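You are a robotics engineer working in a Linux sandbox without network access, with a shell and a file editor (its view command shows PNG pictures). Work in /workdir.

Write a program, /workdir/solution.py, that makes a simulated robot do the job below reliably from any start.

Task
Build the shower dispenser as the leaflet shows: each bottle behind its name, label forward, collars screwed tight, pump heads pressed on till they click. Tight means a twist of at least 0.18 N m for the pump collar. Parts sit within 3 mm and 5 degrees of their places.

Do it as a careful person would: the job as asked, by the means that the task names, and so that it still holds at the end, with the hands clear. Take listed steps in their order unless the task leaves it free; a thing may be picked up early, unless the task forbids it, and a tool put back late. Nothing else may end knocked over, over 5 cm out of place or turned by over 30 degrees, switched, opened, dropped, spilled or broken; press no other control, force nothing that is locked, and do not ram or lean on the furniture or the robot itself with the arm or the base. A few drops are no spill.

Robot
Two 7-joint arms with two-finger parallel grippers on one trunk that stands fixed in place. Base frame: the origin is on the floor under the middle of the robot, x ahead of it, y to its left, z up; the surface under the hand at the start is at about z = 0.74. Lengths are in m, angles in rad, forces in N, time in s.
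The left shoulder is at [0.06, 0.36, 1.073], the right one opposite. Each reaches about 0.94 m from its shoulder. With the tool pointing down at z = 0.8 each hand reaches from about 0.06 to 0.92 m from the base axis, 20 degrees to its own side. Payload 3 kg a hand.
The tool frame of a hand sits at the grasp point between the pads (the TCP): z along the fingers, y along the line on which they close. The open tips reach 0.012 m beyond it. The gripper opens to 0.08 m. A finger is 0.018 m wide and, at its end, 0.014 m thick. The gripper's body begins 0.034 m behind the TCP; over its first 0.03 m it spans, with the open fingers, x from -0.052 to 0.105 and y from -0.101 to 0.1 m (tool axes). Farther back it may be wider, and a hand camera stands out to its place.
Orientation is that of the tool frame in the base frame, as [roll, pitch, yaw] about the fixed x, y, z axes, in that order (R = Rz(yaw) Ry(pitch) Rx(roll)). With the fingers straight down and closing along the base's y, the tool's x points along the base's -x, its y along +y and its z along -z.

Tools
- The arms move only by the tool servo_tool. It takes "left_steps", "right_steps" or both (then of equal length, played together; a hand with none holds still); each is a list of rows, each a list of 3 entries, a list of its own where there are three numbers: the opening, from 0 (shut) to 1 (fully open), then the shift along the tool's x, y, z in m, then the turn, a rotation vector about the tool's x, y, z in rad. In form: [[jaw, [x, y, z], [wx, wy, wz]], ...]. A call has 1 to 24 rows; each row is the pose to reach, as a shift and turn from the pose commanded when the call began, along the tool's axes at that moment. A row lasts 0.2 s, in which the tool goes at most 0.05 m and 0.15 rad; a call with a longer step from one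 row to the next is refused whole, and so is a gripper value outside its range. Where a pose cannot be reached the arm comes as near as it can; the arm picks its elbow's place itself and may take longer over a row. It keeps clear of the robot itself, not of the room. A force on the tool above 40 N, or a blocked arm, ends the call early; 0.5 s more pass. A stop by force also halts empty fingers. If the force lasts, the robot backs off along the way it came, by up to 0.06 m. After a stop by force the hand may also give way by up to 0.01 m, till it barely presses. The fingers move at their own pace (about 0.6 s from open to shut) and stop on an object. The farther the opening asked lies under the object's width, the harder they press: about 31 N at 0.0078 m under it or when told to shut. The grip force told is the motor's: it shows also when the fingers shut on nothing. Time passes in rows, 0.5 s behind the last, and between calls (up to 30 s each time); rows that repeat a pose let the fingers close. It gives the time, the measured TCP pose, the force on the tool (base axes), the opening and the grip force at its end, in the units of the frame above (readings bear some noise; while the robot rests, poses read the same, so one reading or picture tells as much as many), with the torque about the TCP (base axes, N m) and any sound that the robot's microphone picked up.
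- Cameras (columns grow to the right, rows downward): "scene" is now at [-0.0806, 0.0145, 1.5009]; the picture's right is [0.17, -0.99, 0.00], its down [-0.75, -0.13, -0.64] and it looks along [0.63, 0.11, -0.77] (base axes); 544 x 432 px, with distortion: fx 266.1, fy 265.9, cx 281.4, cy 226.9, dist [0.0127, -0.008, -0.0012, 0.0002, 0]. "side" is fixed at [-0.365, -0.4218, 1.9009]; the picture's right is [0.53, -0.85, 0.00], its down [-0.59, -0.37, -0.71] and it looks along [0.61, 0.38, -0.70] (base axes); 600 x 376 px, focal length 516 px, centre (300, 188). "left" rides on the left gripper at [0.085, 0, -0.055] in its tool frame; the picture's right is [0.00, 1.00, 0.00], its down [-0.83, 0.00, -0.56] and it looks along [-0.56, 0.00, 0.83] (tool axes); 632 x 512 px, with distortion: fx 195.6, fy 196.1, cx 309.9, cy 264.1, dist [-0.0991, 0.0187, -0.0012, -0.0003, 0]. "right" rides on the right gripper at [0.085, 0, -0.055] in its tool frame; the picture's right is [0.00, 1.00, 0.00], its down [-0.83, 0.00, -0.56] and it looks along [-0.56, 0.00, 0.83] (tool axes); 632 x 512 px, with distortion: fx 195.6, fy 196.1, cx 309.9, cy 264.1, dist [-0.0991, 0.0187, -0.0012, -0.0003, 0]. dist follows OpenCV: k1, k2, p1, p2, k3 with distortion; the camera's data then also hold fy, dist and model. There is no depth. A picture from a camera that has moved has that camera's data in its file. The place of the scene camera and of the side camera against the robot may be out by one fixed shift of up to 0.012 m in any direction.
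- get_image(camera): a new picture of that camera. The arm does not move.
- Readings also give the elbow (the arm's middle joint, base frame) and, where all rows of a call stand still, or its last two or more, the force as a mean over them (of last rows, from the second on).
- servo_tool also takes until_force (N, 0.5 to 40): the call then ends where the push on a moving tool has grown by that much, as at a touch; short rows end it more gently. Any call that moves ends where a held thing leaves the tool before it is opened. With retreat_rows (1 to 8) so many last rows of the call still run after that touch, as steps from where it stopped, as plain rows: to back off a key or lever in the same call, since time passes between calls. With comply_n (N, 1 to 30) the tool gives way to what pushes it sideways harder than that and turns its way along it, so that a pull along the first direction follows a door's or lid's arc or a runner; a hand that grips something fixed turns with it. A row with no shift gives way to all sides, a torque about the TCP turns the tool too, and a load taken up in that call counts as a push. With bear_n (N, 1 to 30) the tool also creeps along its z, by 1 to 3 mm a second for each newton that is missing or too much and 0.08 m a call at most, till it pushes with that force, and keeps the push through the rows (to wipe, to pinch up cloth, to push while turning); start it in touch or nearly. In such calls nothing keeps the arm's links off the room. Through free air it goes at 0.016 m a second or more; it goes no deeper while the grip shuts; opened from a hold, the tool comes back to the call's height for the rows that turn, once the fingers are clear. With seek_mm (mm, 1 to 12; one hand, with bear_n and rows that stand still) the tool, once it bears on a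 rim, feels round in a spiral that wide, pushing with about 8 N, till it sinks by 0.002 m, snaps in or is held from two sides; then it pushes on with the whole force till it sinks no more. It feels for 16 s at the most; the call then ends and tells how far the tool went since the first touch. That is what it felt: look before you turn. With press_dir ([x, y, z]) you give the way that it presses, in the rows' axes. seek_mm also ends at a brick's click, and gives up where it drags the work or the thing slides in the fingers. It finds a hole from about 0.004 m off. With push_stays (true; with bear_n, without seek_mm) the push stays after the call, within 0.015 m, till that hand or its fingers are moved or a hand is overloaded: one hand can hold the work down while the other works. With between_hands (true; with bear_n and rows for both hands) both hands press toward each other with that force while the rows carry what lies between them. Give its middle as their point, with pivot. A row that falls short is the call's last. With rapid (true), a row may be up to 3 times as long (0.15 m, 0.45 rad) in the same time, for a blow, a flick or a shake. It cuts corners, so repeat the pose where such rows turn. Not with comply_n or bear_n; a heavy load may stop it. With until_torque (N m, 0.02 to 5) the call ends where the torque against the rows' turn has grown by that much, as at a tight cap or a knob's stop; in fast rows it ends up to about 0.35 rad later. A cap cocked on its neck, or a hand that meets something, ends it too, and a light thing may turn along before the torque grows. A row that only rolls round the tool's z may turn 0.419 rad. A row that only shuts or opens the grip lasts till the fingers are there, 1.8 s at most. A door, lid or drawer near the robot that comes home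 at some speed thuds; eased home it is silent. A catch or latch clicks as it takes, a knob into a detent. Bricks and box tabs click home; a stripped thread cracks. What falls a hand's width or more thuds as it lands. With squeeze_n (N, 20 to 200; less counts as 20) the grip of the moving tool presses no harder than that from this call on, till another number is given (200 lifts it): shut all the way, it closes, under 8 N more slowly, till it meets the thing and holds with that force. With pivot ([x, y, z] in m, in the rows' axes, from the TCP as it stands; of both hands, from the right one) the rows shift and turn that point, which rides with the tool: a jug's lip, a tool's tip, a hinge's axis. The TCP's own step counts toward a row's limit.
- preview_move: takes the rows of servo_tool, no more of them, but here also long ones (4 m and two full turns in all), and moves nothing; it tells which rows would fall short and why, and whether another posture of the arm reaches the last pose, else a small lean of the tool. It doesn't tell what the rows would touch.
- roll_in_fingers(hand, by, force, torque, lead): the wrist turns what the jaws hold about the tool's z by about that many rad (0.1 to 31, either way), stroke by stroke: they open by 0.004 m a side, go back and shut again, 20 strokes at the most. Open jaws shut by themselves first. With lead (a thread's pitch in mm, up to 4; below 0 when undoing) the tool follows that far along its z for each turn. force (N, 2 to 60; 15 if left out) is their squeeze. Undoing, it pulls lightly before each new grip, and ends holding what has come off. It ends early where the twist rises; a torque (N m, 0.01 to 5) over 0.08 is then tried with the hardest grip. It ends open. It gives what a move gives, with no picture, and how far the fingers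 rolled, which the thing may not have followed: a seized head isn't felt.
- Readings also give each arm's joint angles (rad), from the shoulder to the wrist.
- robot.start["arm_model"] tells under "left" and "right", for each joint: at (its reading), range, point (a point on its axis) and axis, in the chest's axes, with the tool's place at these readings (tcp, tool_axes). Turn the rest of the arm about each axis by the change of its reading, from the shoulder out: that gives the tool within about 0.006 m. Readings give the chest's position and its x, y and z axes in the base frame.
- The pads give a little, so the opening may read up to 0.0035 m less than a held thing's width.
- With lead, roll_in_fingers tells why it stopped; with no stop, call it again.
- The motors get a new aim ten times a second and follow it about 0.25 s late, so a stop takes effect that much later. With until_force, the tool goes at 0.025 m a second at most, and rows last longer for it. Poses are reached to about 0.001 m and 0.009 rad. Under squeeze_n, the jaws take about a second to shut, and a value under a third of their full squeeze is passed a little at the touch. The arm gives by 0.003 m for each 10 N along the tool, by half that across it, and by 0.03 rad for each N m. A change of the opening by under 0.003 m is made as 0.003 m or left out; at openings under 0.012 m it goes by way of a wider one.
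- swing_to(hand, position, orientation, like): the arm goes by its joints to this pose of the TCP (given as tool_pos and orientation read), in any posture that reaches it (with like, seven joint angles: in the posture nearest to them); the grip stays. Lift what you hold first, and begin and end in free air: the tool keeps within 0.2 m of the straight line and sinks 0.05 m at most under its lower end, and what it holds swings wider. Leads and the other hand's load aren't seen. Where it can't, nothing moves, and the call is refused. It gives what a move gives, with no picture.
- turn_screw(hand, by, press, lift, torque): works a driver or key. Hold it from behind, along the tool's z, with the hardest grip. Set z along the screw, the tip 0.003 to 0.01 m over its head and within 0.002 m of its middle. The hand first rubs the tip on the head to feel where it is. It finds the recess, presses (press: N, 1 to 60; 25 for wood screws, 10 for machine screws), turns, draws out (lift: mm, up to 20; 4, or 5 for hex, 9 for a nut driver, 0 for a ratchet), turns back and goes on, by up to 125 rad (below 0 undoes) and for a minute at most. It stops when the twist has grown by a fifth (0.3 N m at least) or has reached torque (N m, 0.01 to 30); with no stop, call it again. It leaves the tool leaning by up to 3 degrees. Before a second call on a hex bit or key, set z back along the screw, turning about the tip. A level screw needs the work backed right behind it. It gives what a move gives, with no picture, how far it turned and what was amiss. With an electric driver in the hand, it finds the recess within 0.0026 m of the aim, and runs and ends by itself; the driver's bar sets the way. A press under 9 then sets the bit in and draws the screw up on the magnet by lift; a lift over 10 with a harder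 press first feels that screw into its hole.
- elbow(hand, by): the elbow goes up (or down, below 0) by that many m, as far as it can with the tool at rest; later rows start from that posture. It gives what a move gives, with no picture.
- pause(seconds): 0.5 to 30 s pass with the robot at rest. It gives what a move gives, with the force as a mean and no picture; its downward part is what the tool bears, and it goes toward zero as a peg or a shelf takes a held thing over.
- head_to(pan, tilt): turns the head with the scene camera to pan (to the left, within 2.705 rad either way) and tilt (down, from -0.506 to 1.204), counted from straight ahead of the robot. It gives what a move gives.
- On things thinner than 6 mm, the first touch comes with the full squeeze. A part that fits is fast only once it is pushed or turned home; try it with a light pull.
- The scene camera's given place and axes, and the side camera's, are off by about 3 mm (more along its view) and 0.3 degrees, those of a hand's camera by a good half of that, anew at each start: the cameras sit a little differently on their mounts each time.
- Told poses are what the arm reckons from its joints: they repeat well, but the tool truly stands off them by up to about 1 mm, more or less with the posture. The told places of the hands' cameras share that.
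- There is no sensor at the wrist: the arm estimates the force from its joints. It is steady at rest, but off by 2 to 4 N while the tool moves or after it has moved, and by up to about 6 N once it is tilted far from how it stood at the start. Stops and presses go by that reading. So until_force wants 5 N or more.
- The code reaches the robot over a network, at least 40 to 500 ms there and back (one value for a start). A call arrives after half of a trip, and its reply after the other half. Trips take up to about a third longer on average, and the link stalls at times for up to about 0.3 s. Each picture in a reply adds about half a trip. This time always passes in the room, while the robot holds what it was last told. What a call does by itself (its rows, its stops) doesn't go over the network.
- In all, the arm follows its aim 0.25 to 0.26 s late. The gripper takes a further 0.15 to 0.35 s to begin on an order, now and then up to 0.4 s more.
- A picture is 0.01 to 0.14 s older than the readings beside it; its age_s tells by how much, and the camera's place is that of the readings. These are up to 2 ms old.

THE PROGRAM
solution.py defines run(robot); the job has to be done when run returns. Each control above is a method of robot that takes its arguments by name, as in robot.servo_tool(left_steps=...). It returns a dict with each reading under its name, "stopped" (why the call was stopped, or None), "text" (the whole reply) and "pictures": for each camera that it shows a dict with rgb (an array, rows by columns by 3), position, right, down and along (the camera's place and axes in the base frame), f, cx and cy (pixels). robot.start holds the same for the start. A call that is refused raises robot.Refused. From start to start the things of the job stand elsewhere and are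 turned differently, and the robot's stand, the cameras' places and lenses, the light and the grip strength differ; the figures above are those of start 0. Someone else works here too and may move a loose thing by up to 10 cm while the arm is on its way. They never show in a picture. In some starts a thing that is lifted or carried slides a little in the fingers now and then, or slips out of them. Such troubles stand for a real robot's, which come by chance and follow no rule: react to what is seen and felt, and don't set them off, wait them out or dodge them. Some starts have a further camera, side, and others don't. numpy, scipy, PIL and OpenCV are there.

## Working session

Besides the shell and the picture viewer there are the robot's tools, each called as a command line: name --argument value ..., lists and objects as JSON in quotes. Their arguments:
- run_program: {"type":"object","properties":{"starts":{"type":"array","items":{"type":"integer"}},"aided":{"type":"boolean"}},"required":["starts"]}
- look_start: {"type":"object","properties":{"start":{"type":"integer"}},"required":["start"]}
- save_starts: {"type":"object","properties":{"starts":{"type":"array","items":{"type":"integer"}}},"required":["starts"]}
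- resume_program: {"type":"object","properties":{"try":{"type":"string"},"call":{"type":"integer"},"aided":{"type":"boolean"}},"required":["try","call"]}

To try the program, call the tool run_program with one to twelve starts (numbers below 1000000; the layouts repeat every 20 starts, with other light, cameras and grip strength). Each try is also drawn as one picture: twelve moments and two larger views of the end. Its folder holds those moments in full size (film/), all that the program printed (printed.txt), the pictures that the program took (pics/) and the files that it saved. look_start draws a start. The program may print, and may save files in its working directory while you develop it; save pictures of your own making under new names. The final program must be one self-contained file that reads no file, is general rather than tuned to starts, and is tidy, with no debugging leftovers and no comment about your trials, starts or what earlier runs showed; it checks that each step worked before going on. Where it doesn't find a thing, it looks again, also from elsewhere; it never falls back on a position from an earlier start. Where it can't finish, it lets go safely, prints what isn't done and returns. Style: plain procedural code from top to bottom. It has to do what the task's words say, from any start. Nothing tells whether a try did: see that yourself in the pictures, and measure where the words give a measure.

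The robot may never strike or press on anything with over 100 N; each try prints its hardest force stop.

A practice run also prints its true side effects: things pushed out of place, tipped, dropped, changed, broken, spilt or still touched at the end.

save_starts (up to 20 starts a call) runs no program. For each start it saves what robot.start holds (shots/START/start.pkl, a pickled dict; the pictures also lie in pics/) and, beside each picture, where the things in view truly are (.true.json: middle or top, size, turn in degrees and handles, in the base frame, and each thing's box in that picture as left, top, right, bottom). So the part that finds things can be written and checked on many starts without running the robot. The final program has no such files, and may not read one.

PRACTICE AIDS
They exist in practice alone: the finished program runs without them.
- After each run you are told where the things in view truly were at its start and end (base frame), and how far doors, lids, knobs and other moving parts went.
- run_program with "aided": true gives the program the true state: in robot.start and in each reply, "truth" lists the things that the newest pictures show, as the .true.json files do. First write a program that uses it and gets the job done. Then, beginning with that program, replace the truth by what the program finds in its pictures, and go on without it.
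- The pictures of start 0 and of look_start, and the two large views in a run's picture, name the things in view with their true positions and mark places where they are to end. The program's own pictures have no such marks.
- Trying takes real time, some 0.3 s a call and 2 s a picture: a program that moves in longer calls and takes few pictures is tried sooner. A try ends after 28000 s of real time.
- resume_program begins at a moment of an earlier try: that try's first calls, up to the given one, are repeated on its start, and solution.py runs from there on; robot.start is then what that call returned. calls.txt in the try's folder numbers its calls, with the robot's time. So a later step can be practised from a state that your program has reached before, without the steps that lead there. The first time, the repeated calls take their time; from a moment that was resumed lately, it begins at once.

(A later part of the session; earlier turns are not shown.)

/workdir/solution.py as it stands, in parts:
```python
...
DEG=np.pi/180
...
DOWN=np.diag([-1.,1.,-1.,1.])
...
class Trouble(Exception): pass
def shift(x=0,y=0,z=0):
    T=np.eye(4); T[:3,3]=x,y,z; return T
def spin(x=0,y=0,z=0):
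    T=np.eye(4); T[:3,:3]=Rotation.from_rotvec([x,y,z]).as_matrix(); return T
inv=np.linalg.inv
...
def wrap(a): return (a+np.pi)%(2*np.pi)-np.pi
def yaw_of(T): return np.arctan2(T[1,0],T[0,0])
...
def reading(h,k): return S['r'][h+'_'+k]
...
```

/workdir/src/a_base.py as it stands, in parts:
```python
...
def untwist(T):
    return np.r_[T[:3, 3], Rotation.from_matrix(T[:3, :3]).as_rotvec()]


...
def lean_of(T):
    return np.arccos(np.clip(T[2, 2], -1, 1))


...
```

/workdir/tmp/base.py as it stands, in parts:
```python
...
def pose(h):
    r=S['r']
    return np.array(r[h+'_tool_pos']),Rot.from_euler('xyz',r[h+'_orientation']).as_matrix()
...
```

```bash
cd /workdir; cat tmp/h.py tmp/logs.py tmp/t12.py; sed -n 1,265p src/aided1.py
```

```text
import sys,os,pickle,time,glob
os.environ.setdefault('OPENBLAS_NUM_THREADS','1')
sys.path[:0]=['/workdir/tmp']
from logs import load,pic,mont
for f in sorted(glob.glob('/workdir/src/[a-z]_*.py')): exec(compile(open(f).read(),f,'exec'),globals())
cv2.setNumThreads(1)
np.set_printoptions(precision=2,suppress=True,linewidth=200)
def mk(e):
    p=pic(e); v=make_view(p,e['hand'],e['T'],e['opening']); v['rgb']=p['rgb']; v['tag']=e['tag']; return v
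def kit_true(L):
    C=[t for e in L if 'pic' in e for t in e['truth'] if t['name']=='locking bar'][0]['centre']; return shift(C[0]+.14,C[1],.752)
def told(L): return {h:[inv(e['T'])@camera_pose(e['pic']) for e in L if 'pic' in e and e['hand']==h][0] for h in HANDS}
def draw(v,Es,crop=None,scale=3,pad=12):
    uvs=[pixels(v,apply(inv(camera_of(v)),E[:,:3])) for E in Es]; uv=np.vstack(uvs)
    if crop is None: crop=np.r_[np.maximum(uv.min(0)-pad,0),np.minimum(uv.max(0)+pad,[632,512])].astype(int)
    x0,y0,x1,y1=crop; im=cv2.resize(v['rgb'][y0:y1,x0:x1],None,fx=scale,fy=scale,interpolation=cv2.INTER_CUBIC)
    for uv,col in zip(uvs,[(255,0,0),(0,255,255),(255,255,0),(0,255,0),(255,0,255)]*9):
        for p in (uv-[x0,y0]+0.5)*scale-0.5: cv2.circle(im,(int(round(p[0])),int(round(p[1]))),1 if scale>1.5 else 0,col,-1)
    return im[::-1,::-1]
NAME={'bottle':'bottle','bar':'locking bar','pump':'dispenser pump','collar':'pump collar','head':'pump head'}
def true_things(truth):
    out=[]
    for e in truth:
        for k,n in NAME.items():
            if n in e['name']:
                T=shift(e['centre'][0],e['centre'][1],e['foot_top_z'][0])@spin(z=(e['yaw']+90)*DEG)
                out.append(SimpleNamespace(kind=k,name=e['name'],pose=T@shift(0.0085) if k=='head' else T,tilt=e['tilt']))
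    return out
import pickle,cv2,numpy as np,glob
def load(run):
    f=glob.glob(f'/workdir/runs/{run}/log.pkl')[0]
    return pickle.load(open(f,'rb'))
def pic(e):
    p=dict(e['pic'])
    if 'png' in p: p['rgb']=cv2.imdecode(p['png'],1)
    return p
def mont(ims,cols,out,names=None,scale=1):
    ims=[cv2.resize(np.ascontiguousarray(i),None,fx=scale,fy=scale,interpolation=cv2.INTER_CUBIC) for i in ims]
    for i,n in zip(ims,names or []): cv2.putText(i,n,(3,13),0,0.45,(255,255,0),1)
    H=max(i.shape[0] for i in ims); W=max(i.shape[1] for i in ims)
    ims=[cv2.copyMakeBorder(i,0,H-i.shape[0],0,W-i.shape[1],0) for i in ims]
    while len(ims)%cols: ims.append(np.zeros_like(ims[0]))
    cv2.imwrite(out,np.vstack([np.hstack(ims[i:i+cols]) for i in range(0,len(ims),cols)])[:,:,::-1])
from h import *
import json
def layout(s):
    tj=json.load(open(glob.glob(f'/workdir/shots/{s}/pics/*scene.true.json')[0])); al={}
    for f in glob.glob(f'/workdir/shots/{s}/pics/*.true.json'):
        tj=json.load(open(f)); tj=tj if isinstance(tj,list) else tj[[k for k in tj if isinstance(tj[k],list)][0]]
        for t in tj:
            if 'foot_top_z' in t: al[t['name'],tuple(t['centre'])]=t
    T=true_things(al.values())
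    for t in T: t.slot=None; t.hue=None; t.last_seen=None
    world.things=T; C=of_kind('bar')[0].pose; world.kit=shift(C[0,3]+.14,C[1,3],.752); world.busy='left'; world.held=None
def desc(t,g):
    if np.isinf(g.cost): return 'NONE'
    return '%s%.0f'%(g.hand[0],g.cost)+('t%.0f'%(lean_of(g.take@DOWN)/DEG) if lean_of(g.take@DOWN)>.01 else '')+('a' if abs(grip_frame(g.take,np.eye(4))[:3,1]@g.take[:3,3])>.002 else '')
if __name__=='__main__':
  for s in range(20):
    layout(s); out=[]; t0=time.time()
    def do(t,slot):
        goal=world.kit@shift(0,SLOTS[slot],KINDS[t.kind].seat); g=plan_grasp(t,goal,KINDS[t.kind].alike); out.append(desc(t,g)); t.pose=goal; t.slot=slot
    for i,n in enumerate(('gel','cond','sham')): do([t for t in world.things if n in t.name][0],i)
    do(of_kind('bar')[0],1)
    for k in('pump','collar','head'):
        out.append('|')
        for slot in(2,1,0):
            do(easiest(k,slot),slot)
            if k=='collar':
                h,lo,hi=plan_strokes(in_slot(k,slot)); world.busy=h; out[-1]+='/%s%.0f'%(h[0],(hi-lo)/DEG); in_slot(k,slot).pose[2,3]-=.006
    print(s,len(world.things),*out,'%.0fs'%(time.time()-t0),flush=True)
import numpy as np, cv2, pickle, time
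from scipy.spatial.transform import Rotation
np.set_printoptions(precision=4,suppress=True,linewidth=200)
DEG=np.pi/180
HANDS=('left','right'); SIDE={'left':1,'right':-1}
DOWN=np.diag([-1.,1.,-1.,1.])
S={}; LOG=[]
class Trouble(Exception): pass
def shift(x=0,y=0,z=0):
    T=np.eye(4); T[:3,3]=x,y,z; return T
def spin(x=0,y=0,z=0):
    T=np.eye(4); T[:3,:3]=Rotation.from_rotvec([x,y,z]).as_matrix(); return T
inv=np.linalg.inv
def apply(T,P): return P@T[:3,:3].T+T[:3,3]
def wrap(a): return (a+np.pi)%(2*np.pi)-np.pi
def yaw_of(T): return np.arctan2(T[1,0],T[0,0])
def hand_pose(p,yaw,tilt=0): return shift(*p)@spin(z=yaw)@spin(y=tilt)@DOWN
def shoulder(h): return np.array([0.06,0.36*SIDE[h],1.073])
def mid_yaw(h,p):
    d=p-shoulder(h); return np.arctan2(d[1],d[0])-SIDE[h]*45*DEG
def split(h,T):
    z=T[:3,2]; ax=np.cross([0,0,-1.],z); s=np.linalg.norm(ax)
    lean=ax*np.arctan2(s,-z[2])/max(s,1e-12)
    yaw=yaw_of(spin(*-lean)@T@DOWN); m=mid_yaw(h,T[:3,3]); yaw=m+wrap(yaw-m)
    return np.r_[T[:3,3],yaw,(spin(z=-yaw)[:3,:3]@lean)[:2]]
def join(v): return shift(*v[:3])@spin(z=v[3])@spin(v[4],v[5])@DOWN
def stretch(h,T):
    z=T[:3,2]; d=T[:3,3]-0.207*z-shoulder(h); a=d@z
    return np.hypot(np.sqrt(d@d-a*a)-0.088,a)
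def reading(h,k): return S['r'][h+'_'+k]
def measured(h):
    T=shift(*reading(h,'tool_pos')); T[:3,:3]=Rotation.from_euler('xyz',reading(h,'orientation')).as_matrix(); return T
def say(*a): print('%.0f'%S['r']['time'],*a,file=S['f']); S['f'].flush()
def servo(h,poses,jaw=None,**kw):
    if jaw is not None: S['jaw'][h]=jaw
    A=inv(S['aim'][h]); rows=[]
    for T in poses:
        D=A@T; rows.append([float(S['jaw'][h]/0.08),D[:3,3].tolist(),Rotation.from_matrix(D[:3,:3]).as_rotvec().tolist()])
    r=S['r']=S['robot'].servo_tool(**{h+'_steps':rows},**kw)
    LOG.append(dict(call=h,kw=kw,goal=poses[-1],r={k:v for k,v in r.items() if k not in('truth','pictures')}))
    S['aim'][h]=poses[-1]
    extra={k:v for k,v in r.items() if k not in ('stopped','text','time','truth','pictures','stops so far') and not k.startswith(('left','right','chest','head ','stopped'))}
    if extra: say('   extra',extra)
    if r['stopped']:
        if 'as much as was asked' not in r['stopped']: say('   STOP',r['stopped']); S['first']=1
        M=measured(h)
        full=[inv(A)]+list(poses); best=None
        for a,b in zip(full,full[1:]):
            va,vb=split(h,a),split(h,b); d=(vb-va)*[1,1,1,.05,.05,.05]; e=(split(h,M)-va)*[1,1,1,.05,.05,.05]
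            f=np.clip(e@d/max(d@d,1e-12),0,1); c=np.linalg.norm(e-f*d)
            if best is None or c<best[0]: best=(c,join(va+f*(vb-va)))
        S['aim'][h]=best[1]
    return r['stopped']
def move(h,T,jaw=None,step=0.048,**kw):
    a,b=split(h,S['aim'][h]),split(h,T); d=b-a
    roll=0.4 if np.abs(d[[0,1,2,4,5]]).max()<1e-6 else 0.14
    n=int(max(np.linalg.norm(d[:3])/step,(abs(d[3])+np.hypot(*d[4:]))/roll))+1
    path=[join(a+d*(i+1)/n) for i in range(n)]
    for i in range(0,n,24):
        st=servo(h,path[i:i+24],jaw,**kw)
        if st: return st
def free(h,T,jaw=None,**kw):
    st=move(h,T,jaw,**kw)
    if st: raise Trouble(st)
def travel(h,T,z,jaw=None):
    A=S['aim'][h]; z=max(z,T[2,3])
    if A[2,3]<z-0.002: free(h,shift(z=z-A[2,3])@A)
    free(h,shift(z=z-T[2,3])@T,jaw)
    if T[2,3]<z: free(h,T)
def grip(h,w,**kw): return servo(h,[S['aim'][h]],w,**kw)
def rest(h,t=0.5):
    S['r']=S['robot'].pause(seconds=t); LOG.append(dict(call=h,pause=t,r={k:v for k,v in S['r'].items() if k not in('truth','pictures')}))
def look(h,tag):
    rest(h,0.7)
    r=S['robot'].get_image(camera=h); S['truth']=r['truth']
    p=dict(r['pictures'][h]); p['png']=cv2.imencode('.png',p.pop('rgb'))[1]
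    LOG.append(dict(tag=tag,hand=h,pic=p,T=measured(h),aim=S['aim'][h],opening=reading(h,'opening'),truth=r['truth'],time=S['r']['time']))
def block(x0,x1,y0,y1,z0,z1,s):
    g=np.stack(np.meshgrid(*[np.linspace(a,b,int((b-a)/s)+2) for a,b in((x0,x1),(y0,y1),(z0,z1))],indexing='ij'),-1)
    m=np.ones(g.shape[:3],bool); m[1:-1,1:-1,:-1]=False
    return g[m]
BODY=np.vstack([block(-.024,.024,-.104,.104,-.1,-.034,.01),block(-.033,.033,-.035,.035,-.115,-.08,.012),block(-.045,.045,-.045,.045,-.2,-.115,.02),block(-.053,-.03,-.017,.017,-.086,-.044,.012),block(.06,.113,-.015,.015,-.087,-.05,.01)])
def hand_points(w):
    P=[BODY]
    for z in np.linspace(0.012,-0.034,10):
        f=block(-.01,.01,w/2,w/2+0.014+0.012*(0.012-z)/0.046,z,z,.005)
        P+=[f,f*[1,-1,1]]
    return np.vstack(P)
KIND={'bottle':dict(w=0.026,open=0.05,tip=0.097,hang=0.0,prisms=[(0,.019,.023,0,.0945),(0,0,0,.013,.116)]),
 'bar':dict(w=0.04,open=0.064,tip=-0.005,prisms=[(0,.02,.118,0,.008)]),
 'pump':dict(w=0.011,open=0.035,tip=0.079,prisms=[(0,0,0,.0125,.078),(0,0,0,.006,.104)]),
 'collar':dict(w=0.033,open=0.05,tip=0.002,prisms=[(0,0,0,.017,.014)]),
 'head':dict(w=0.0204,open=0.037,tip=0.002,prisms=[(0,0,0,.0103,.018),(-.014,.011,0,.003,.017)])}
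def prisms(skip=None):
    K=S['kit']; out=[(K,0,.031,.118,0,.028),(K@shift(0,.105),0,0,0,.004,.131),(K@shift(0,-.105),0,0,0,.004,.131),(K@shift(.06,-.24),0,.02,.085,0,.08),(K@shift(.42,0),0,.2,.6,0,.3)]
    for t in S['things']:
        if t is not skip: out+=[(t['T'],)+p for p in KIND[t['kind']]['prisms']]
    return out
def gap(P,obs):
    g=0.03; c=P.mean(0)
    for T,x,a,b,r,top in obs:
        if T[2,3]+top<P[:,2].min()-g or np.hypot(*(T[:2,3]-c[:2]))>0.17+a+b: continue
        Q=(P-T[:3,3])@T[:3,:3]
        d=np.hypot(np.maximum(np.abs(Q[:,0]-x)-a,0),np.maximum(np.abs(Q[:,1])-b,0))-r
        g=min(g,np.maximum(d,3*(Q[:,2]-top)).min())
    return g
def grasp(kind,yaw,tilt):
    z=KIND[kind]['tip']+0.007*np.cos(tilt)+0.009*abs(np.sin(tilt))
    return hand_pose((0,0,z),yaw,tilt)@shift(z=-0.005)
def pose_cost(h,T,w,obs,lift):
    s=max(stretch(h,T),stretch(h,shift(z=lift)@T)); off=abs(split(h,T)[3]-mid_yaw(h,T[:3,3]))
    if s>0.707 or off>138*DEG: return np.inf
    g=gap(apply(T,hand_points(w)),obs)
    if g<0.002: return np.inf
    d=T[:2,3]-shoulder(h)[:2]; r=np.linalg.norm(d); q7=SIDE[h]*(split(h,T)[3]-np.arctan2(d[1],d[0]))
    el=0.36+np.clip(r-0.46,0,0.32)*SIDE[h]*d[1]/r+max(0,0.02-0.038*q7)*d[0]/r-max(0.35,SIDE[h]*S['kit'][1,3]+0.415)
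    if el>0.03: return np.inf
    return max(0,s-0.69)*150+max(0,off-110*DEG)*4+max(0,0.012-g)*400+0.2*abs(q7+0.4)+max(0,el)*150
def carry_z(t): return S['kit'][2,3]+{'bottle':.146,'bar':.146,'pump':.156,'collar':.178,'head':.178}[t['kind']]
def plan(t,goal):
    k=t['kind']; obs=prisms(t); best=(np.inf,)
    yaws={'bar':[90,-90],'head':[0,180,20,-20,160,200]}.get(k,range(0,360,10))
    for h in HANDS:
        if (inv(S['kit'])@t['T'])[1,3]*SIDE[h]<-0.1: continue
        for tilt in (0,-10,10,-20,20,-30,30,40,-40):
            if abs(tilt)/10>best[0]: break
            G=[grasp(k,y*DEG,tilt*DEG) for y in yaws]
            a=np.array([pose_cost(h,t['T']@g,KIND[k]['open'],obs,carry_z(t)-t['T'][2,3]) for g in G])
            if not np.isfinite(a).any(): continue
            b=np.array([pose_cost(h,goal@g,KIND[k]['w']+0.012,obs,carry_z(t)-goal[2,3]) for g in G])
            if k=='head': a[2:]+=1.5
            for i in range(len(G)):
                for j in (range(len(G)) if k in('pump','collar') else [i]):
                    c=a[i]+b[j]+abs(tilt)/10+0.3*abs(wrap(yaw_of(t['T']@G[i])-yaw_of(goal@G[j])))
                    if c<best[0]: best=(c,h,G[i],G[j],tilt,yaws[i],yaws[j])
    return best
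NAME={'bottle':'bottle','bar':'locking bar','pump':'dispenser pump','collar':'pump collar','head':'pump head'}
def truth_T(e,kind):
    T=shift(e['centre'][0],e['centre'][1],e['foot_top_z'][0])@spin(z=(e['yaw']+90)*DEG)
    return T@shift(0.0085) if kind=='head' else T
def truth_of(t,near):
    c=[e for e in S['truth'] if e['name']==t['name']]
    c=[e for e in c if all(o is t or o['name']!=t['name'] or np.linalg.norm(truth_T(e,t['kind'])[:3,3]-o['T'][:3,3])>0.012 for o in S['things'])]
    return min(c,key=lambda e:np.linalg.norm(truth_T(e,t['kind'])[:3,3]-near[:3,3])) if c else None
def brief(e): return e and (e['centre'],e['yaw'],e['tilt'],e['foot_top_z'])
def park(h):
    travel(h,S['kit']@hand_pose((-0.15,0.28*SIDE[h],0.3),0),1.0)
def use(h):
    if S.get('busy') not in(None,h): park(S['busy'])
    S['busy']=h
def inhand(t,h,G,tag):
    look(h,tag); E=measured(h)@inv(G); e=truth_of(t,E)
    if e is None: say(tag,'not in view'); return
    T=truth_T(e,t['kind']); d=E[:3,:3].T@(T[:3,3]-E[:3,3]); dy=wrap(yaw_of(T)-yaw_of(E))/DEG
    bad=np.abs(d).max()>0.0017 or e['tilt']>1 or (t['kind'] in('bottle','bar','head') and abs(dy)>2)
    say('SLID' if bad else 'ok',tag,'d',d*1000,'yaw %.0f'%dy,'tilt',e['tilt'],'open',reading(h,'opening'))
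def transfer(t,goal):
    k=t['kind']; K=KIND[k]
    for attempt in range(4):
        t0=time.process_time(); c,h,G,G2,*info=plan(t,goal); say('PLAN',t['name'],h,'%.1f'%c,info,'cpu %.1f'%(time.process_time()-t0))
        use(h)
        P=t['T']@G
        travel(h,shift(z=0.05)@P,0.945,K['open'])
        look(h,k+' hover'); e=truth_of(t,t['T'])
        if e is None:
            free(h,shift(z=0.15)@P); look(h,k+' search'); e=truth_of(t,t['T'])
        T=truth_T(e,k)
        if e['tilt']>3: raise Trouble('lying %s'%(e,))
        if np.linalg.norm(T[:3,3]-t['T'][:3,3])>0.004:
            say('MOVED',t['name'],t['T'][:3,3],brief(e)); t['T']=T; continue
        if move(h,P,until_force=8): say('TOUCH on the way to grasp')
        look(h,k+' around'); e=truth_of(t,t['T'])
        if e is None or np.linalg.norm(truth_T(e,k)[:3,3]-t['T'][:3,3])>0.004:
            say('MOVED late',t['name'],brief(e)); free(h,shift(z=0.1)@P); look(h,k+' search'); t['T']=truth_T(truth_of(t,t['T']),k); continue
        grip(h,0); say('grip',reading(h,'opening'),reading(h,'grip_force'))
        try:
            free(h,shift(z=carry_z(t)-t['T'][2,3])@P)
            inhand(t,h,G,k+' lifted')
            Q=goal@G2
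            free(h,shift(z=carry_z(t)-goal[2,3])@Q)
            inhand(t,h,G,k+' above')
            d={'bottle':.03,'bar':.036,'pump':.084,'collar':.035,'head':.016}[k]
            free(h,shift(z=d)@Q)
            inhand(t,h,G,k+' near'); say('   err',(measured(h)-S['aim'][h])[:3,3]*1000)
        except Trouble as x:
            say('LOST',t['name'],reading(h,'tool_pos'),reading(h,'opening'),x)
            S['robot'].pause(seconds=1); look(h,k+' lost'); say('   now',brief(truth_of(t,measured(h))))
            grip(h,K['open']); travel(h,S['kit']@hand_pose((-0.1,0.1*SIDE[h],0.22),0),0.97); look(h,k+' search'); e=truth_of(t,measured(h)); say('   now',brief(e))
            if e is None or e['tilt']>3: raise Trouble('lying')
            t['T']=truth_T(e,k); continue
        st=move(h,shift(z=-0.006)@Q,until_force=8)
        say('down',bool(st),'dz %.1f'%((measured(h)-Q)[2,3]*1000),reading(h,'contact_force'))
        if k=='head':
            move(h,shift(z=-0.016)@Q,step=0.002,until_force=20)
            say('pressed',S['r'].get('heard'),'dz %.1f'%((measured(h)-Q)[2,3]*1000),reading(h,'contact_force'))
        look(h,k+' set')
        grip(h,K['w']+0.012)
        free(h,shift(z=0.05)@S['aim'][h]); look(h,k+' left'); e=truth_of(t,goal); say('   at',brief(e),'goal',goal[:3,3])
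        t['T']=goal
        return
    raise Trouble('attempts')
def screw(t):
    obs=prisms(t); best=None
    for h in HANDS:
        m=mid_yaw(h,t['T'][:3,3]); ys=m+np.arange(-120,121,5)*DEG
        ok=[np.isfinite(pose_cost(h,hand_pose(t['T'][:3,3]+[0,0,0.014],y),0.042,obs,0.05)) and gap(apply(hand_pose(t['T'][:3,3]+[0,0,0.014],y),hand_points(0.042)),obs)>0.0035 for y in ys]
        i=0
        while i<len(ys):
            j=i
            while j<len(ys) and ok[j]: j+=1
            if j>i:
                sc=ys[j-1]-ys[i]+(0.5 if h==S['busy'] else 0)-max(0,stretch(h,hand_pose(t['T'][:3,3],0))-0.69)*100
                if best is None or sc>best[0]: best=(sc,h,ys[i],ys[j-1])
            i=j+1
    _,h,lo,hi=best; say('SCREW',h,lo/DEG,hi/DEG); use(h)
    p=t['T'][:3,3]+[0,0,0.022]
    travel(h,hand_pose(p+[0,0,0.04],hi),0.945,0.046); look(h,'screw hover')
    if move(h,hand_pose(p,hi),until_force=8): say('TOUCH before screw')
    total=0; hi=min(hi,lo+200*DEG)
    while total<1100*DEG:
        z=-min((total+(hi-lo)/2)/(2*np.pi)*0.003,0.006)
        free(h,hand_pose(p+[0,0,z+0.001],hi),0.042)
        grip(h,0,squeeze_n=30)
        free(h,hand_pose(p+[0,0,z],hi))
        free(h,hand_pose(p+[0,0,z],lo))
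        total+=hi-lo; a=reading(h,'wrist_torque')[2]; g=reading(h,'grip_force'); F=reading(h,'contact_force')
        if total>600*DEG:
            rest(h,0.5); a1=reading(h,'wrist_torque')[2]; rest(h,1); a2=reading(h,'wrist_torque')[2]
            grip(h,0.042,squeeze_n=200); rest(h,1); b=reading(h,'wrist_torque')[2]; rest(h,1); b2=reading(h,'wrist_torque')[2]
            look(h,'screwing')
            say('  stroke %.0f'%(total/DEG),a,a1,a2,'open',b,b2,F,g,brief(truth_of(t,t['T'])))
            if total>820*DEG: break
        else: grip(h,0.042); say('  stroke %.0f'%(total/DEG),a,F,g)
    free(h,shift(z=0.05)@S['aim'][h]); look(h,'screwed'); say('   at',brief(truth_of(t,t['T'])))
def job(robot):
    T=robot.start['truth']; S['truth']=T
    C=[t for t in T if t['name']=='locking bar'][0]['centre']; K=S['kit']=shift(C[0]+0.14,C[1],0.752)
    park('right'); S['busy']='left'
    free('left',K@hand_pose((-0.08,0,0.2),0)); look('left','survey')
    T=S['truth']
    for p,y in(((-0.03,0.24,0.2),0),((0,0.24,0.2),-90),((0,0.22,0.2),-160)): free('left',K@hand_pose(p,y*DEG)); look('left','survey b')
    S['truth']=T
    S['things']=[dict(kind=k,name=e['name'],T=truth_T(e,k)) for k,n in NAME.items() for e in S['truth'] if n in e['name']]
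    say('things',len(S['things']))
    for y,n in((-.068,'gel'),(0,'cond'),(.068,'sham')):
        transfer([t for t in S['things'] if n in t['name']][0],K@shift(0,y,.007))
    transfer([t for t in S['things'] if t['kind']=='bar'][0],K@shift(0,0,.102))
    use('right')
    for p,y in(((-0.06,-0.05,0.21),0),((-0.05,-0.2,0.18),0),((-0.03,-0.2,0.19),90)): travel('right',K@hand_pose(p,y*DEG),0.96,0.08); look('right','survey s')
    for k,z in(('pump',.047),('collar',.114),('head',.143)):
        ts=sorted([t for t in S['things'] if t['kind']==k],key=lambda t:-t['T'][1,3])
        for y in (.068,0,-.068):
            t=min(ts,key=lambda t:plan(t,K@shift(0,y,z))[0]); ts=[o for o in ts if o is not t]
            if len(plan(t,K@shift(0,y,z)))==1: say('NO PLAN',k,y); continue
            transfer(t,K@shift(0,y,z))
            if k=='collar': screw(t)
    travel(S['busy'],K@hand_pose((-0.08,0,0.22),0),0.97,0.08); look(S['busy'],'final')
    park(S['busy'])
def run(robot):
    S.update(robot=robot,r=robot.start,jaw=dict(left=0.08,right=0.08),f=open('log.txt','w'))
    S['aim']={h:measured(h) for h in HANDS}
    try: job(robot); print('done')
    except Exception as x:
        import traceback; traceback.print_exc(file=S['f']); print('failed',str(x)[:80]); S['f'].flush()
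    pickle.dump(LOG,open('log.pkl','wb'))
```

View /workdir/start0/pics/000_scene.png

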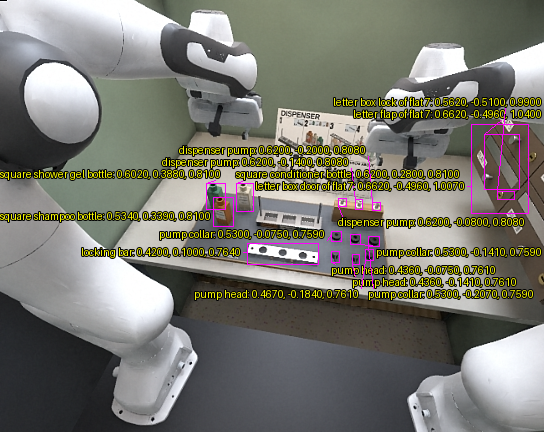

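```bash
cd /workdir; cat > src/dev.py <<'EOF'


# ================================================================ development wrapper
import pickle, time, traceback, functools
np.set_printoptions(precision=1, suppress=True, linewidth=220)
LOG = []
LOGF = open('log.txt', 'w')
DEV = SimpleNamespace(truth=None, calls=0, depth=0, cpu=time.process_time())
NAME = {'bottle': 'bottle', 'bar': 'locking bar', 'pump': 'dispenser pump', 'collar': 'pump collar', 'head': 'pump head'}


def say(*a):
    t = world.reply['time'] if hasattr(world, 'reply') else 0
    print('%4.0f #%d' % (t, DEV.calls), ' ' * DEV.depth, *a, file=LOGF)
    LOGF.flush()


def rel(T):
    if T is None:
        return 'None'
    R = inv(world.kit) @ T
    return '(%.1f %.1f %.1f y%.0f l%.1f)' % (*(R[:3, 3] * 1000), yaw_of(R) / DEG, lean_of(R) / DEG)


def off(thing):
    if DEV.truth is None or thing.pose is None:
        return ''
    c = []
    for e in DEV.truth:
        if NAME[thing.kind] in e['name'] and 'foot_top_z' in e:
            T = shift(e['centre'][0], e['centre'][1], e['foot_top_z'][0]) @ spin(z=(e['yaw'] + 90) * DEG)
            c.append((T @ shift(0.0085) if thing.kind == 'head' else T, e))
    if not c:
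        return 'no truth'
    T, e = min(c, key=lambda x: norm(x[0][:3, 3] - thing.pose[:3, 3]))
    return 'err %s y%.0f true tilt %s' % ((thing.pose - T)[:3, 3] * 1000, wrap(yaw_of(thing.pose) - yaw_of(T)) / DEG, e['tilt'])


class Spy:
    def __init__(self, robot):
        self.robot, self.start, self.Refused = robot, robot.start, robot.Refused

    def __getattr__(self, name):
        def call(**kw):
            r = getattr(self.robot, name)(**kw)
            DEV.calls += 1
            if 'truth' in r and r.get('pictures'):
                DEV.truth = r['truth']
            LOG.append(dict(call=name, n=DEV.calls, kw={k: v for k, v in kw.items() if 'steps' not in k},
                            r={k: v for k, v in r.items() if k not in ('truth', 'pictures', 'text')}))
            if name == 'get_image':
                p = dict(r['pictures'][kw['camera']])
                p['png'] = cv2.imencode('.png', p.pop('rgb'))[1]
                DEV.pic = p
            if r.get('heard'):
                say('HEARD', r['heard'])
            if r.get('stopped') and 'as much as was asked' not in r['stopped']:
                say('STOP', r['stopped'])
            if 'seek_mm' in kw:
                say('SEEK', r['text'][:400].replace('\n', ' '))
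            return r
        return call


def _init(self, message):
    Exception.__init__(self, message)
    say('TROUBLE', message)
Trouble.__init__ = _init


def hook(name, after=None, before=None):
    inner = globals()[name]
    @functools.wraps(inner)
    def outer(*a, **k):
        if before:
            before(*a, **k)
        out = inner(*a, **k)
        if after:
            after(out, *a, **k)
        return out
    globals()[name] = outer


def _snap(view, hand):
    LOG.append(dict(tag=traceback.extract_stack()[-5].name + '/' + traceback.extract_stack()[-3].name, hand=hand, pic=DEV.pic, T=view['tool'].copy(), opening=view['opening'], truth=DEV.truth,
                    n=DEV.calls, time=world.reply['time'], kit=world.kit, mount=dict(world.mount),
                    things=[dict(vars(t)) for t in world.things], held=[t is world.held for t in world.things], in_hand=getattr(world, 'in_hand', None)))


def gdesc(g):
    if np.isinf(g.cost):
        return 'NONE'
    return '%s cost %.1f tilt %.0f yaw %.0f open %.0f' % (g.hand, g.cost, lean_of(g.take @ DOWN) / DEG, yaw_of(g.take @ DOWN) / DEG, g.opening * 1000)


hook('snapshot', _snap)
hook('find_kit', lambda out, v: say('kit', None if out is None else (out[:3, 3] * 1000, round(yaw_of(out) / DEG, 2))))
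hook('calibrate', lambda out, h, v, s: say('calibrated', h, round(out, 2), world.kit[:3, 3] * 1000))
hook('survey', lambda out: [say('found', t.kind, rel(t.pose), t.hue and round(t.hue, 2), round(t.label_weight, 1), off(t)) for t in world.things])
hook('install', lambda out, t, s, b=None: say('INSTALLED', t.kind, rel(t.pose), off(t), 'cpu %.0f' % (time.process_time() - DEV.cpu)), lambda t, s, b=None: say('== install', t.kind, s, rel(t.pose)))
hook('pick', lambda out, t, g: say('picked', 'open %.1f' % (reading(g.hand, 'opening') * 1000), reading(g.hand, 'grip_force')), lambda t, g: say('pick', gdesc(g), rel(g.goal)))
hook('check_loose_parts', lambda out, v, t: say('hover', rel(t.pose), off(t)))
def _held(out, t, v):
    d = untwist(inv(t.pose) @ out)
    say('held change', d[:3] * 1000, d[3:] / DEG, off(SimpleNamespace(kind=t.kind, pose=out)))
hook('fit_held', _held)
hook('seat_over', lambda out, b, g, v: say('seat', rel(out), 'base', off(b)))
hook('lower', lambda out, t, h, g, b: say('lowered dz %.1f' % ((world.aim[h] @ world.in_hand - out)[2, 3] * 1000), reading(h, 'contact_force')))
hook('press_down', lambda out, h, d: say('pressed', out, reading(h, 'contact_force'), rel(world.aim[h])))
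hook('see_at', lambda out, t, g, v: say('seen', rel(t.pose), off(t)))
hook('stroke', lambda out, h, p, lo, hi, s: say('stroke %.0f squeeze %d twist %.3f' % ((hi - lo) / DEG, s, out)))
hook('locate', lambda out, ts, v, c, r: say('locate', ts[0].kind, [rel(t.pose) for t in ts]))
hook('lose', lambda out, t, p: say('LOSE', t.kind))
hook('plan_relay', lambda out, t, g: say('RELAY', rel(out.goal)))
_run = run


def run(robot):
    try:
        _run(Spy(robot))
    except Exception as error:
        traceback.print_exc(file=LOGF)
        print('CRASH', repr(error)[:100])
    say('END cpu %.0f' % (time.process_time() - DEV.cpu))
    pickle.dump(LOG, open('log.pkl', 'wb'))
EOF
cat > build.sh <<'EOF'
#!/bin/bash
cd /workdir
if [ "$1" = dev ]; then cat src/[a-z]_*.py src/dev.py > solution.py; else cat src/[a-z]_*.py > solution.py; fi
python3 -m py_compile solution.py && wc -l solution.py; rm -rf __pycache__
EOF
chmod +x build.sh; ./build.sh dev; ls runs | tail -5
```

```text
1391 solution.py
013_start35
013_start37
013_start38
013_start40
013_start44
```

run_program --starts '[1,2]' --aided true

```text
start 1: the program ran to its end; ended at 774 s after 526 calls; force stops 0; side effects: none; picture: runs/014_start1/film.png
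truly, at the start (base frame, m): locking bar middle [0.47, 0.15, 0.764], turned -90.0 degrees; square shampoo bottle middle [0.57, 0.4, 0.81], turned -90.0 degrees; dispenser pump middle [0.67, -0.03, 0.808], turned -90.0 degrees; square conditioner bottle middle [0.67, 0.33, 0.81], turned -90.0 degrees; dispenser pump middle [0.67, -0.09, 0.808], turned -90.0 degrees; square shower gel bottle middle [0.67, 0.44, 0.81], turned -90.0 degrees; dispenser pump middle [0.67, -0.15, 0.808], turned -90.0 degrees; pump collar middle [0.58, -0.025, 0.759], turned -90.0 degrees; pump head middle [0.486, -0.025, 0.761], turned -90.0 degrees; pump collar middle [0.58, -0.091, 0.759], turned -90.0 degrees; pump head middle [0.486, -0.091, 0.761], turned -90.0 degrees; pump collar middle [0.58, -0.157, 0.759], turned -90.0 degrees; pump head middle [0.48, -0.169, 0.761], turned -95.0 degrees; letter flap of flat 7 middle [0.712, -0.446, 1.04], turned to -0.0 degrees (shut 0.0, open 80.0); letter box door of flat 7 middle [0.712, -0.446, 1.007], turned to 0.0 degrees (shut 0.0, open 88.0); letter box lock of flat 7 middle [0.612, -0.46, 0.99], turned to 0.0 degrees (shut 0.0, open 90.0)
truly, at the end (base frame, m): locking bar middle [0.61, 0.15, 0.858], turned -90.0 degrees; square shampoo bottle middle [0.611, 0.218, 0.817], turned -91.0 degrees; dispenser pump middle [0.611, 0.218, 0.851], turned -83.0 degrees; square conditioner bottle middle [0.61, 0.15, 0.817], turned -91.0 degrees; dispenser pump middle [0.61, 0.151, 0.851], turned -78.0 degrees; square shower gel bottle middle [0.61, 0.083, 0.817], turned -91.0 degrees; dispenser pump middle [0.61, 0.083, 0.851], turned -90.0 degrees; pump collar middle [0.61, 0.083, 0.873], turned -91.0 degrees; pump head middle [0.601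, 0.151, 0.904], turned -90.0 degrees; pump collar middle [0.61, 0.15, 0.873], turned -119.0 degrees; pump head middle [0.602, 0.218, 0.904], turned -92.0 degrees; pump collar middle [0.611, 0.218, 0.873], turned -75.0 degrees; pump head middle [0.601, 0.082, 0.904], turned -90.0 degrees; letter flap of flat 8 middle [0.442, -0.446, 1.04], turned to -0.0 degrees (shut 0.0, open 80.0); letter box door of flat 8 middle [0.442, -0.446, 1.007], turned to 0.0 degrees (shut 0.0, open 88.0); letter box door of flat 6 middle [0.442, -0.446, 1.132], turned to 0.0 degrees (shut 0.0, open 88.0)
truly, parts that move: letter flap of flat 7 turns from 0 (shut) to 80 (open) degrees: -0 at the start, -0 to -0 on the way, -0 at the end; letter box door of flat 7 turns from 0 (shut) to 88 (open) degrees: 0 at the start, 0 to 0 on the way, 0 at the end; letter box lock of flat 7 turns from 0 (shut) to 90 (open) degrees: 0 at the start, 0 to 0 on the way, 0 at the end; letter flap of flat 8 turns from 0 (shut) to 80 (open) degrees: -0 at the start, -0 to -0 on the way, -0 at the end; letter box door of flat 8 turns from 0 (shut) to 88 (open) degrees: 0 at the start, 0 to 0 on the way, 0 at the end; letter box door of flat 6 turns from 0 (shut) to 88 (open) degrees: 0 at the start, 0 to 0 on the way, 0 at the end
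The dispenser is built.

start 2: the program ran to its end; ended at 942 s after 564 calls; force stops 0; side effects: none; picture: runs/014_start2/film.png
truly, at the start (base frame, m): locking bar middle [0.62, 0.05, 0.764], turned -90.0 degrees; square shampoo bottle middle [0.72, 0.3, 0.81], turned -90.0 degrees; dispenser pump middle [0.82, -0.13, 0.808], turned -90.0 degrees; square conditioner bottle middle [0.82, 0.23, 0.81], turned -90.0 degrees; dispenser pump middle [0.82, -0.19, 0.808], turned -90.0 degrees; square shower gel bottle middle [0.832, 0.355, 0.81], turned 2.0 degrees; dispenser pump middle [0.82, -0.25, 0.808], turned -90.0 degrees; pump collar middle [0.73, -0.125, 0.759], turned -90.0 degrees; pump head middle [0.636, -0.125, 0.761], turned -90.0 degrees; pump collar middle [0.739, -0.184, 0.759], turned -84.0 degrees; pump head middle [0.636, -0.191, 0.761], turned -90.0 degrees; pump collar middle [0.739, -0.274, 0.759], turned -63.0 degrees; pump head middle [0.636, -0.257, 0.761], turned -90.0 degrees; letter box lock of flat 6 middle [0.492, -0.56, 1.115], turned to 0.0 degrees (shut 0.0, open 90.0); letter flap of flat 8 middle [0.592, -0.546, 1.04], turned to -0.0 degrees (shut 0.0, open 80.0); letter box door of flat 6 middle [0.592, -0.546, 1.132], turned to 0.0 degrees (shut 0.0, open 88.0)
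truly, at the end (base frame, m): locking bar middle [0.76, 0.05, 0.858], turned -91.0 degrees; square shampoo bottle middle [0.761, 0.119, 0.817], turned -91.0 degrees; dispenser pump middle [0.761, 0.119, 0.851], turned -95.0 degrees; square conditioner bottle middle [0.76, 0.051, 0.817], turned -91.0 degrees; dispenser pump middle [0.76, 0.051, 0.851], turned -90.0 degrees; square shower gel bottle middle [0.759, -0.017, 0.817], turned -91.0 degrees; dispenser pump middle [0.759, -0.018, 0.851], turned -101.0 degrees; pump collar middle [0.759, -0.017, 0.873], turned -95.0 degrees; pump head middle [0.75, -0.018, 0.904], turned -89.0 degrees; pump collar middle [0.76, 0.051, 0.873], turned -51.0 degrees; pump head middle [0.751, 0.051, 0.904], turned -89.0 degrees; pump collar middle [0.761, 0.119, 0.873], turned -69.0 degrees; pump head middle [0.752, 0.119, 0.904], turned -89.0 degrees; letter flap of flat 8 middle [0.592, -0.546, 1.04], turned to -0.0 degrees (shut 0.0, open 80.0); letter box door of flat 8 middle [0.592, -0.546, 1.007], turned to 0.0 degrees (shut 0.0, open 88.0); letter box door of flat 6 middle [0.592, -0.546, 1.132], turned to 0.0 degrees (shut 0.0, open 88.0)
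truly, parts that move: letter box lock of flat 6 turns from 0 (shut) to 90 (open) degrees: 0 at the start, 0 to 0 on the way, 0 at the end; letter flap of flat 8 turns from 0 (shut) to 80 (open) degrees: -0 at the start, -0 to -0 on the way, -0 at the end; letter box door of flat 6 turns from 0 (shut) to 88 (open) degrees: 0 at the start, 0 to 0 on the way, 0 at the end; letter box door of flat 7 turns from 0 (shut) to 88 (open) degrees: 0 at the start, 0 to 0 on the way, 0 at the end; letter box door of flat 8 turns from 0 (shut) to 88 (open) degrees: 0 at the start, 0 to 0 on the way, 0 at the end; letter box lock of flat 8 turns from 0 (shut) to 90 (open) degrees: 0 at the start, 0 to 0 on the way, 0 at the end
The dispenser is built.
```

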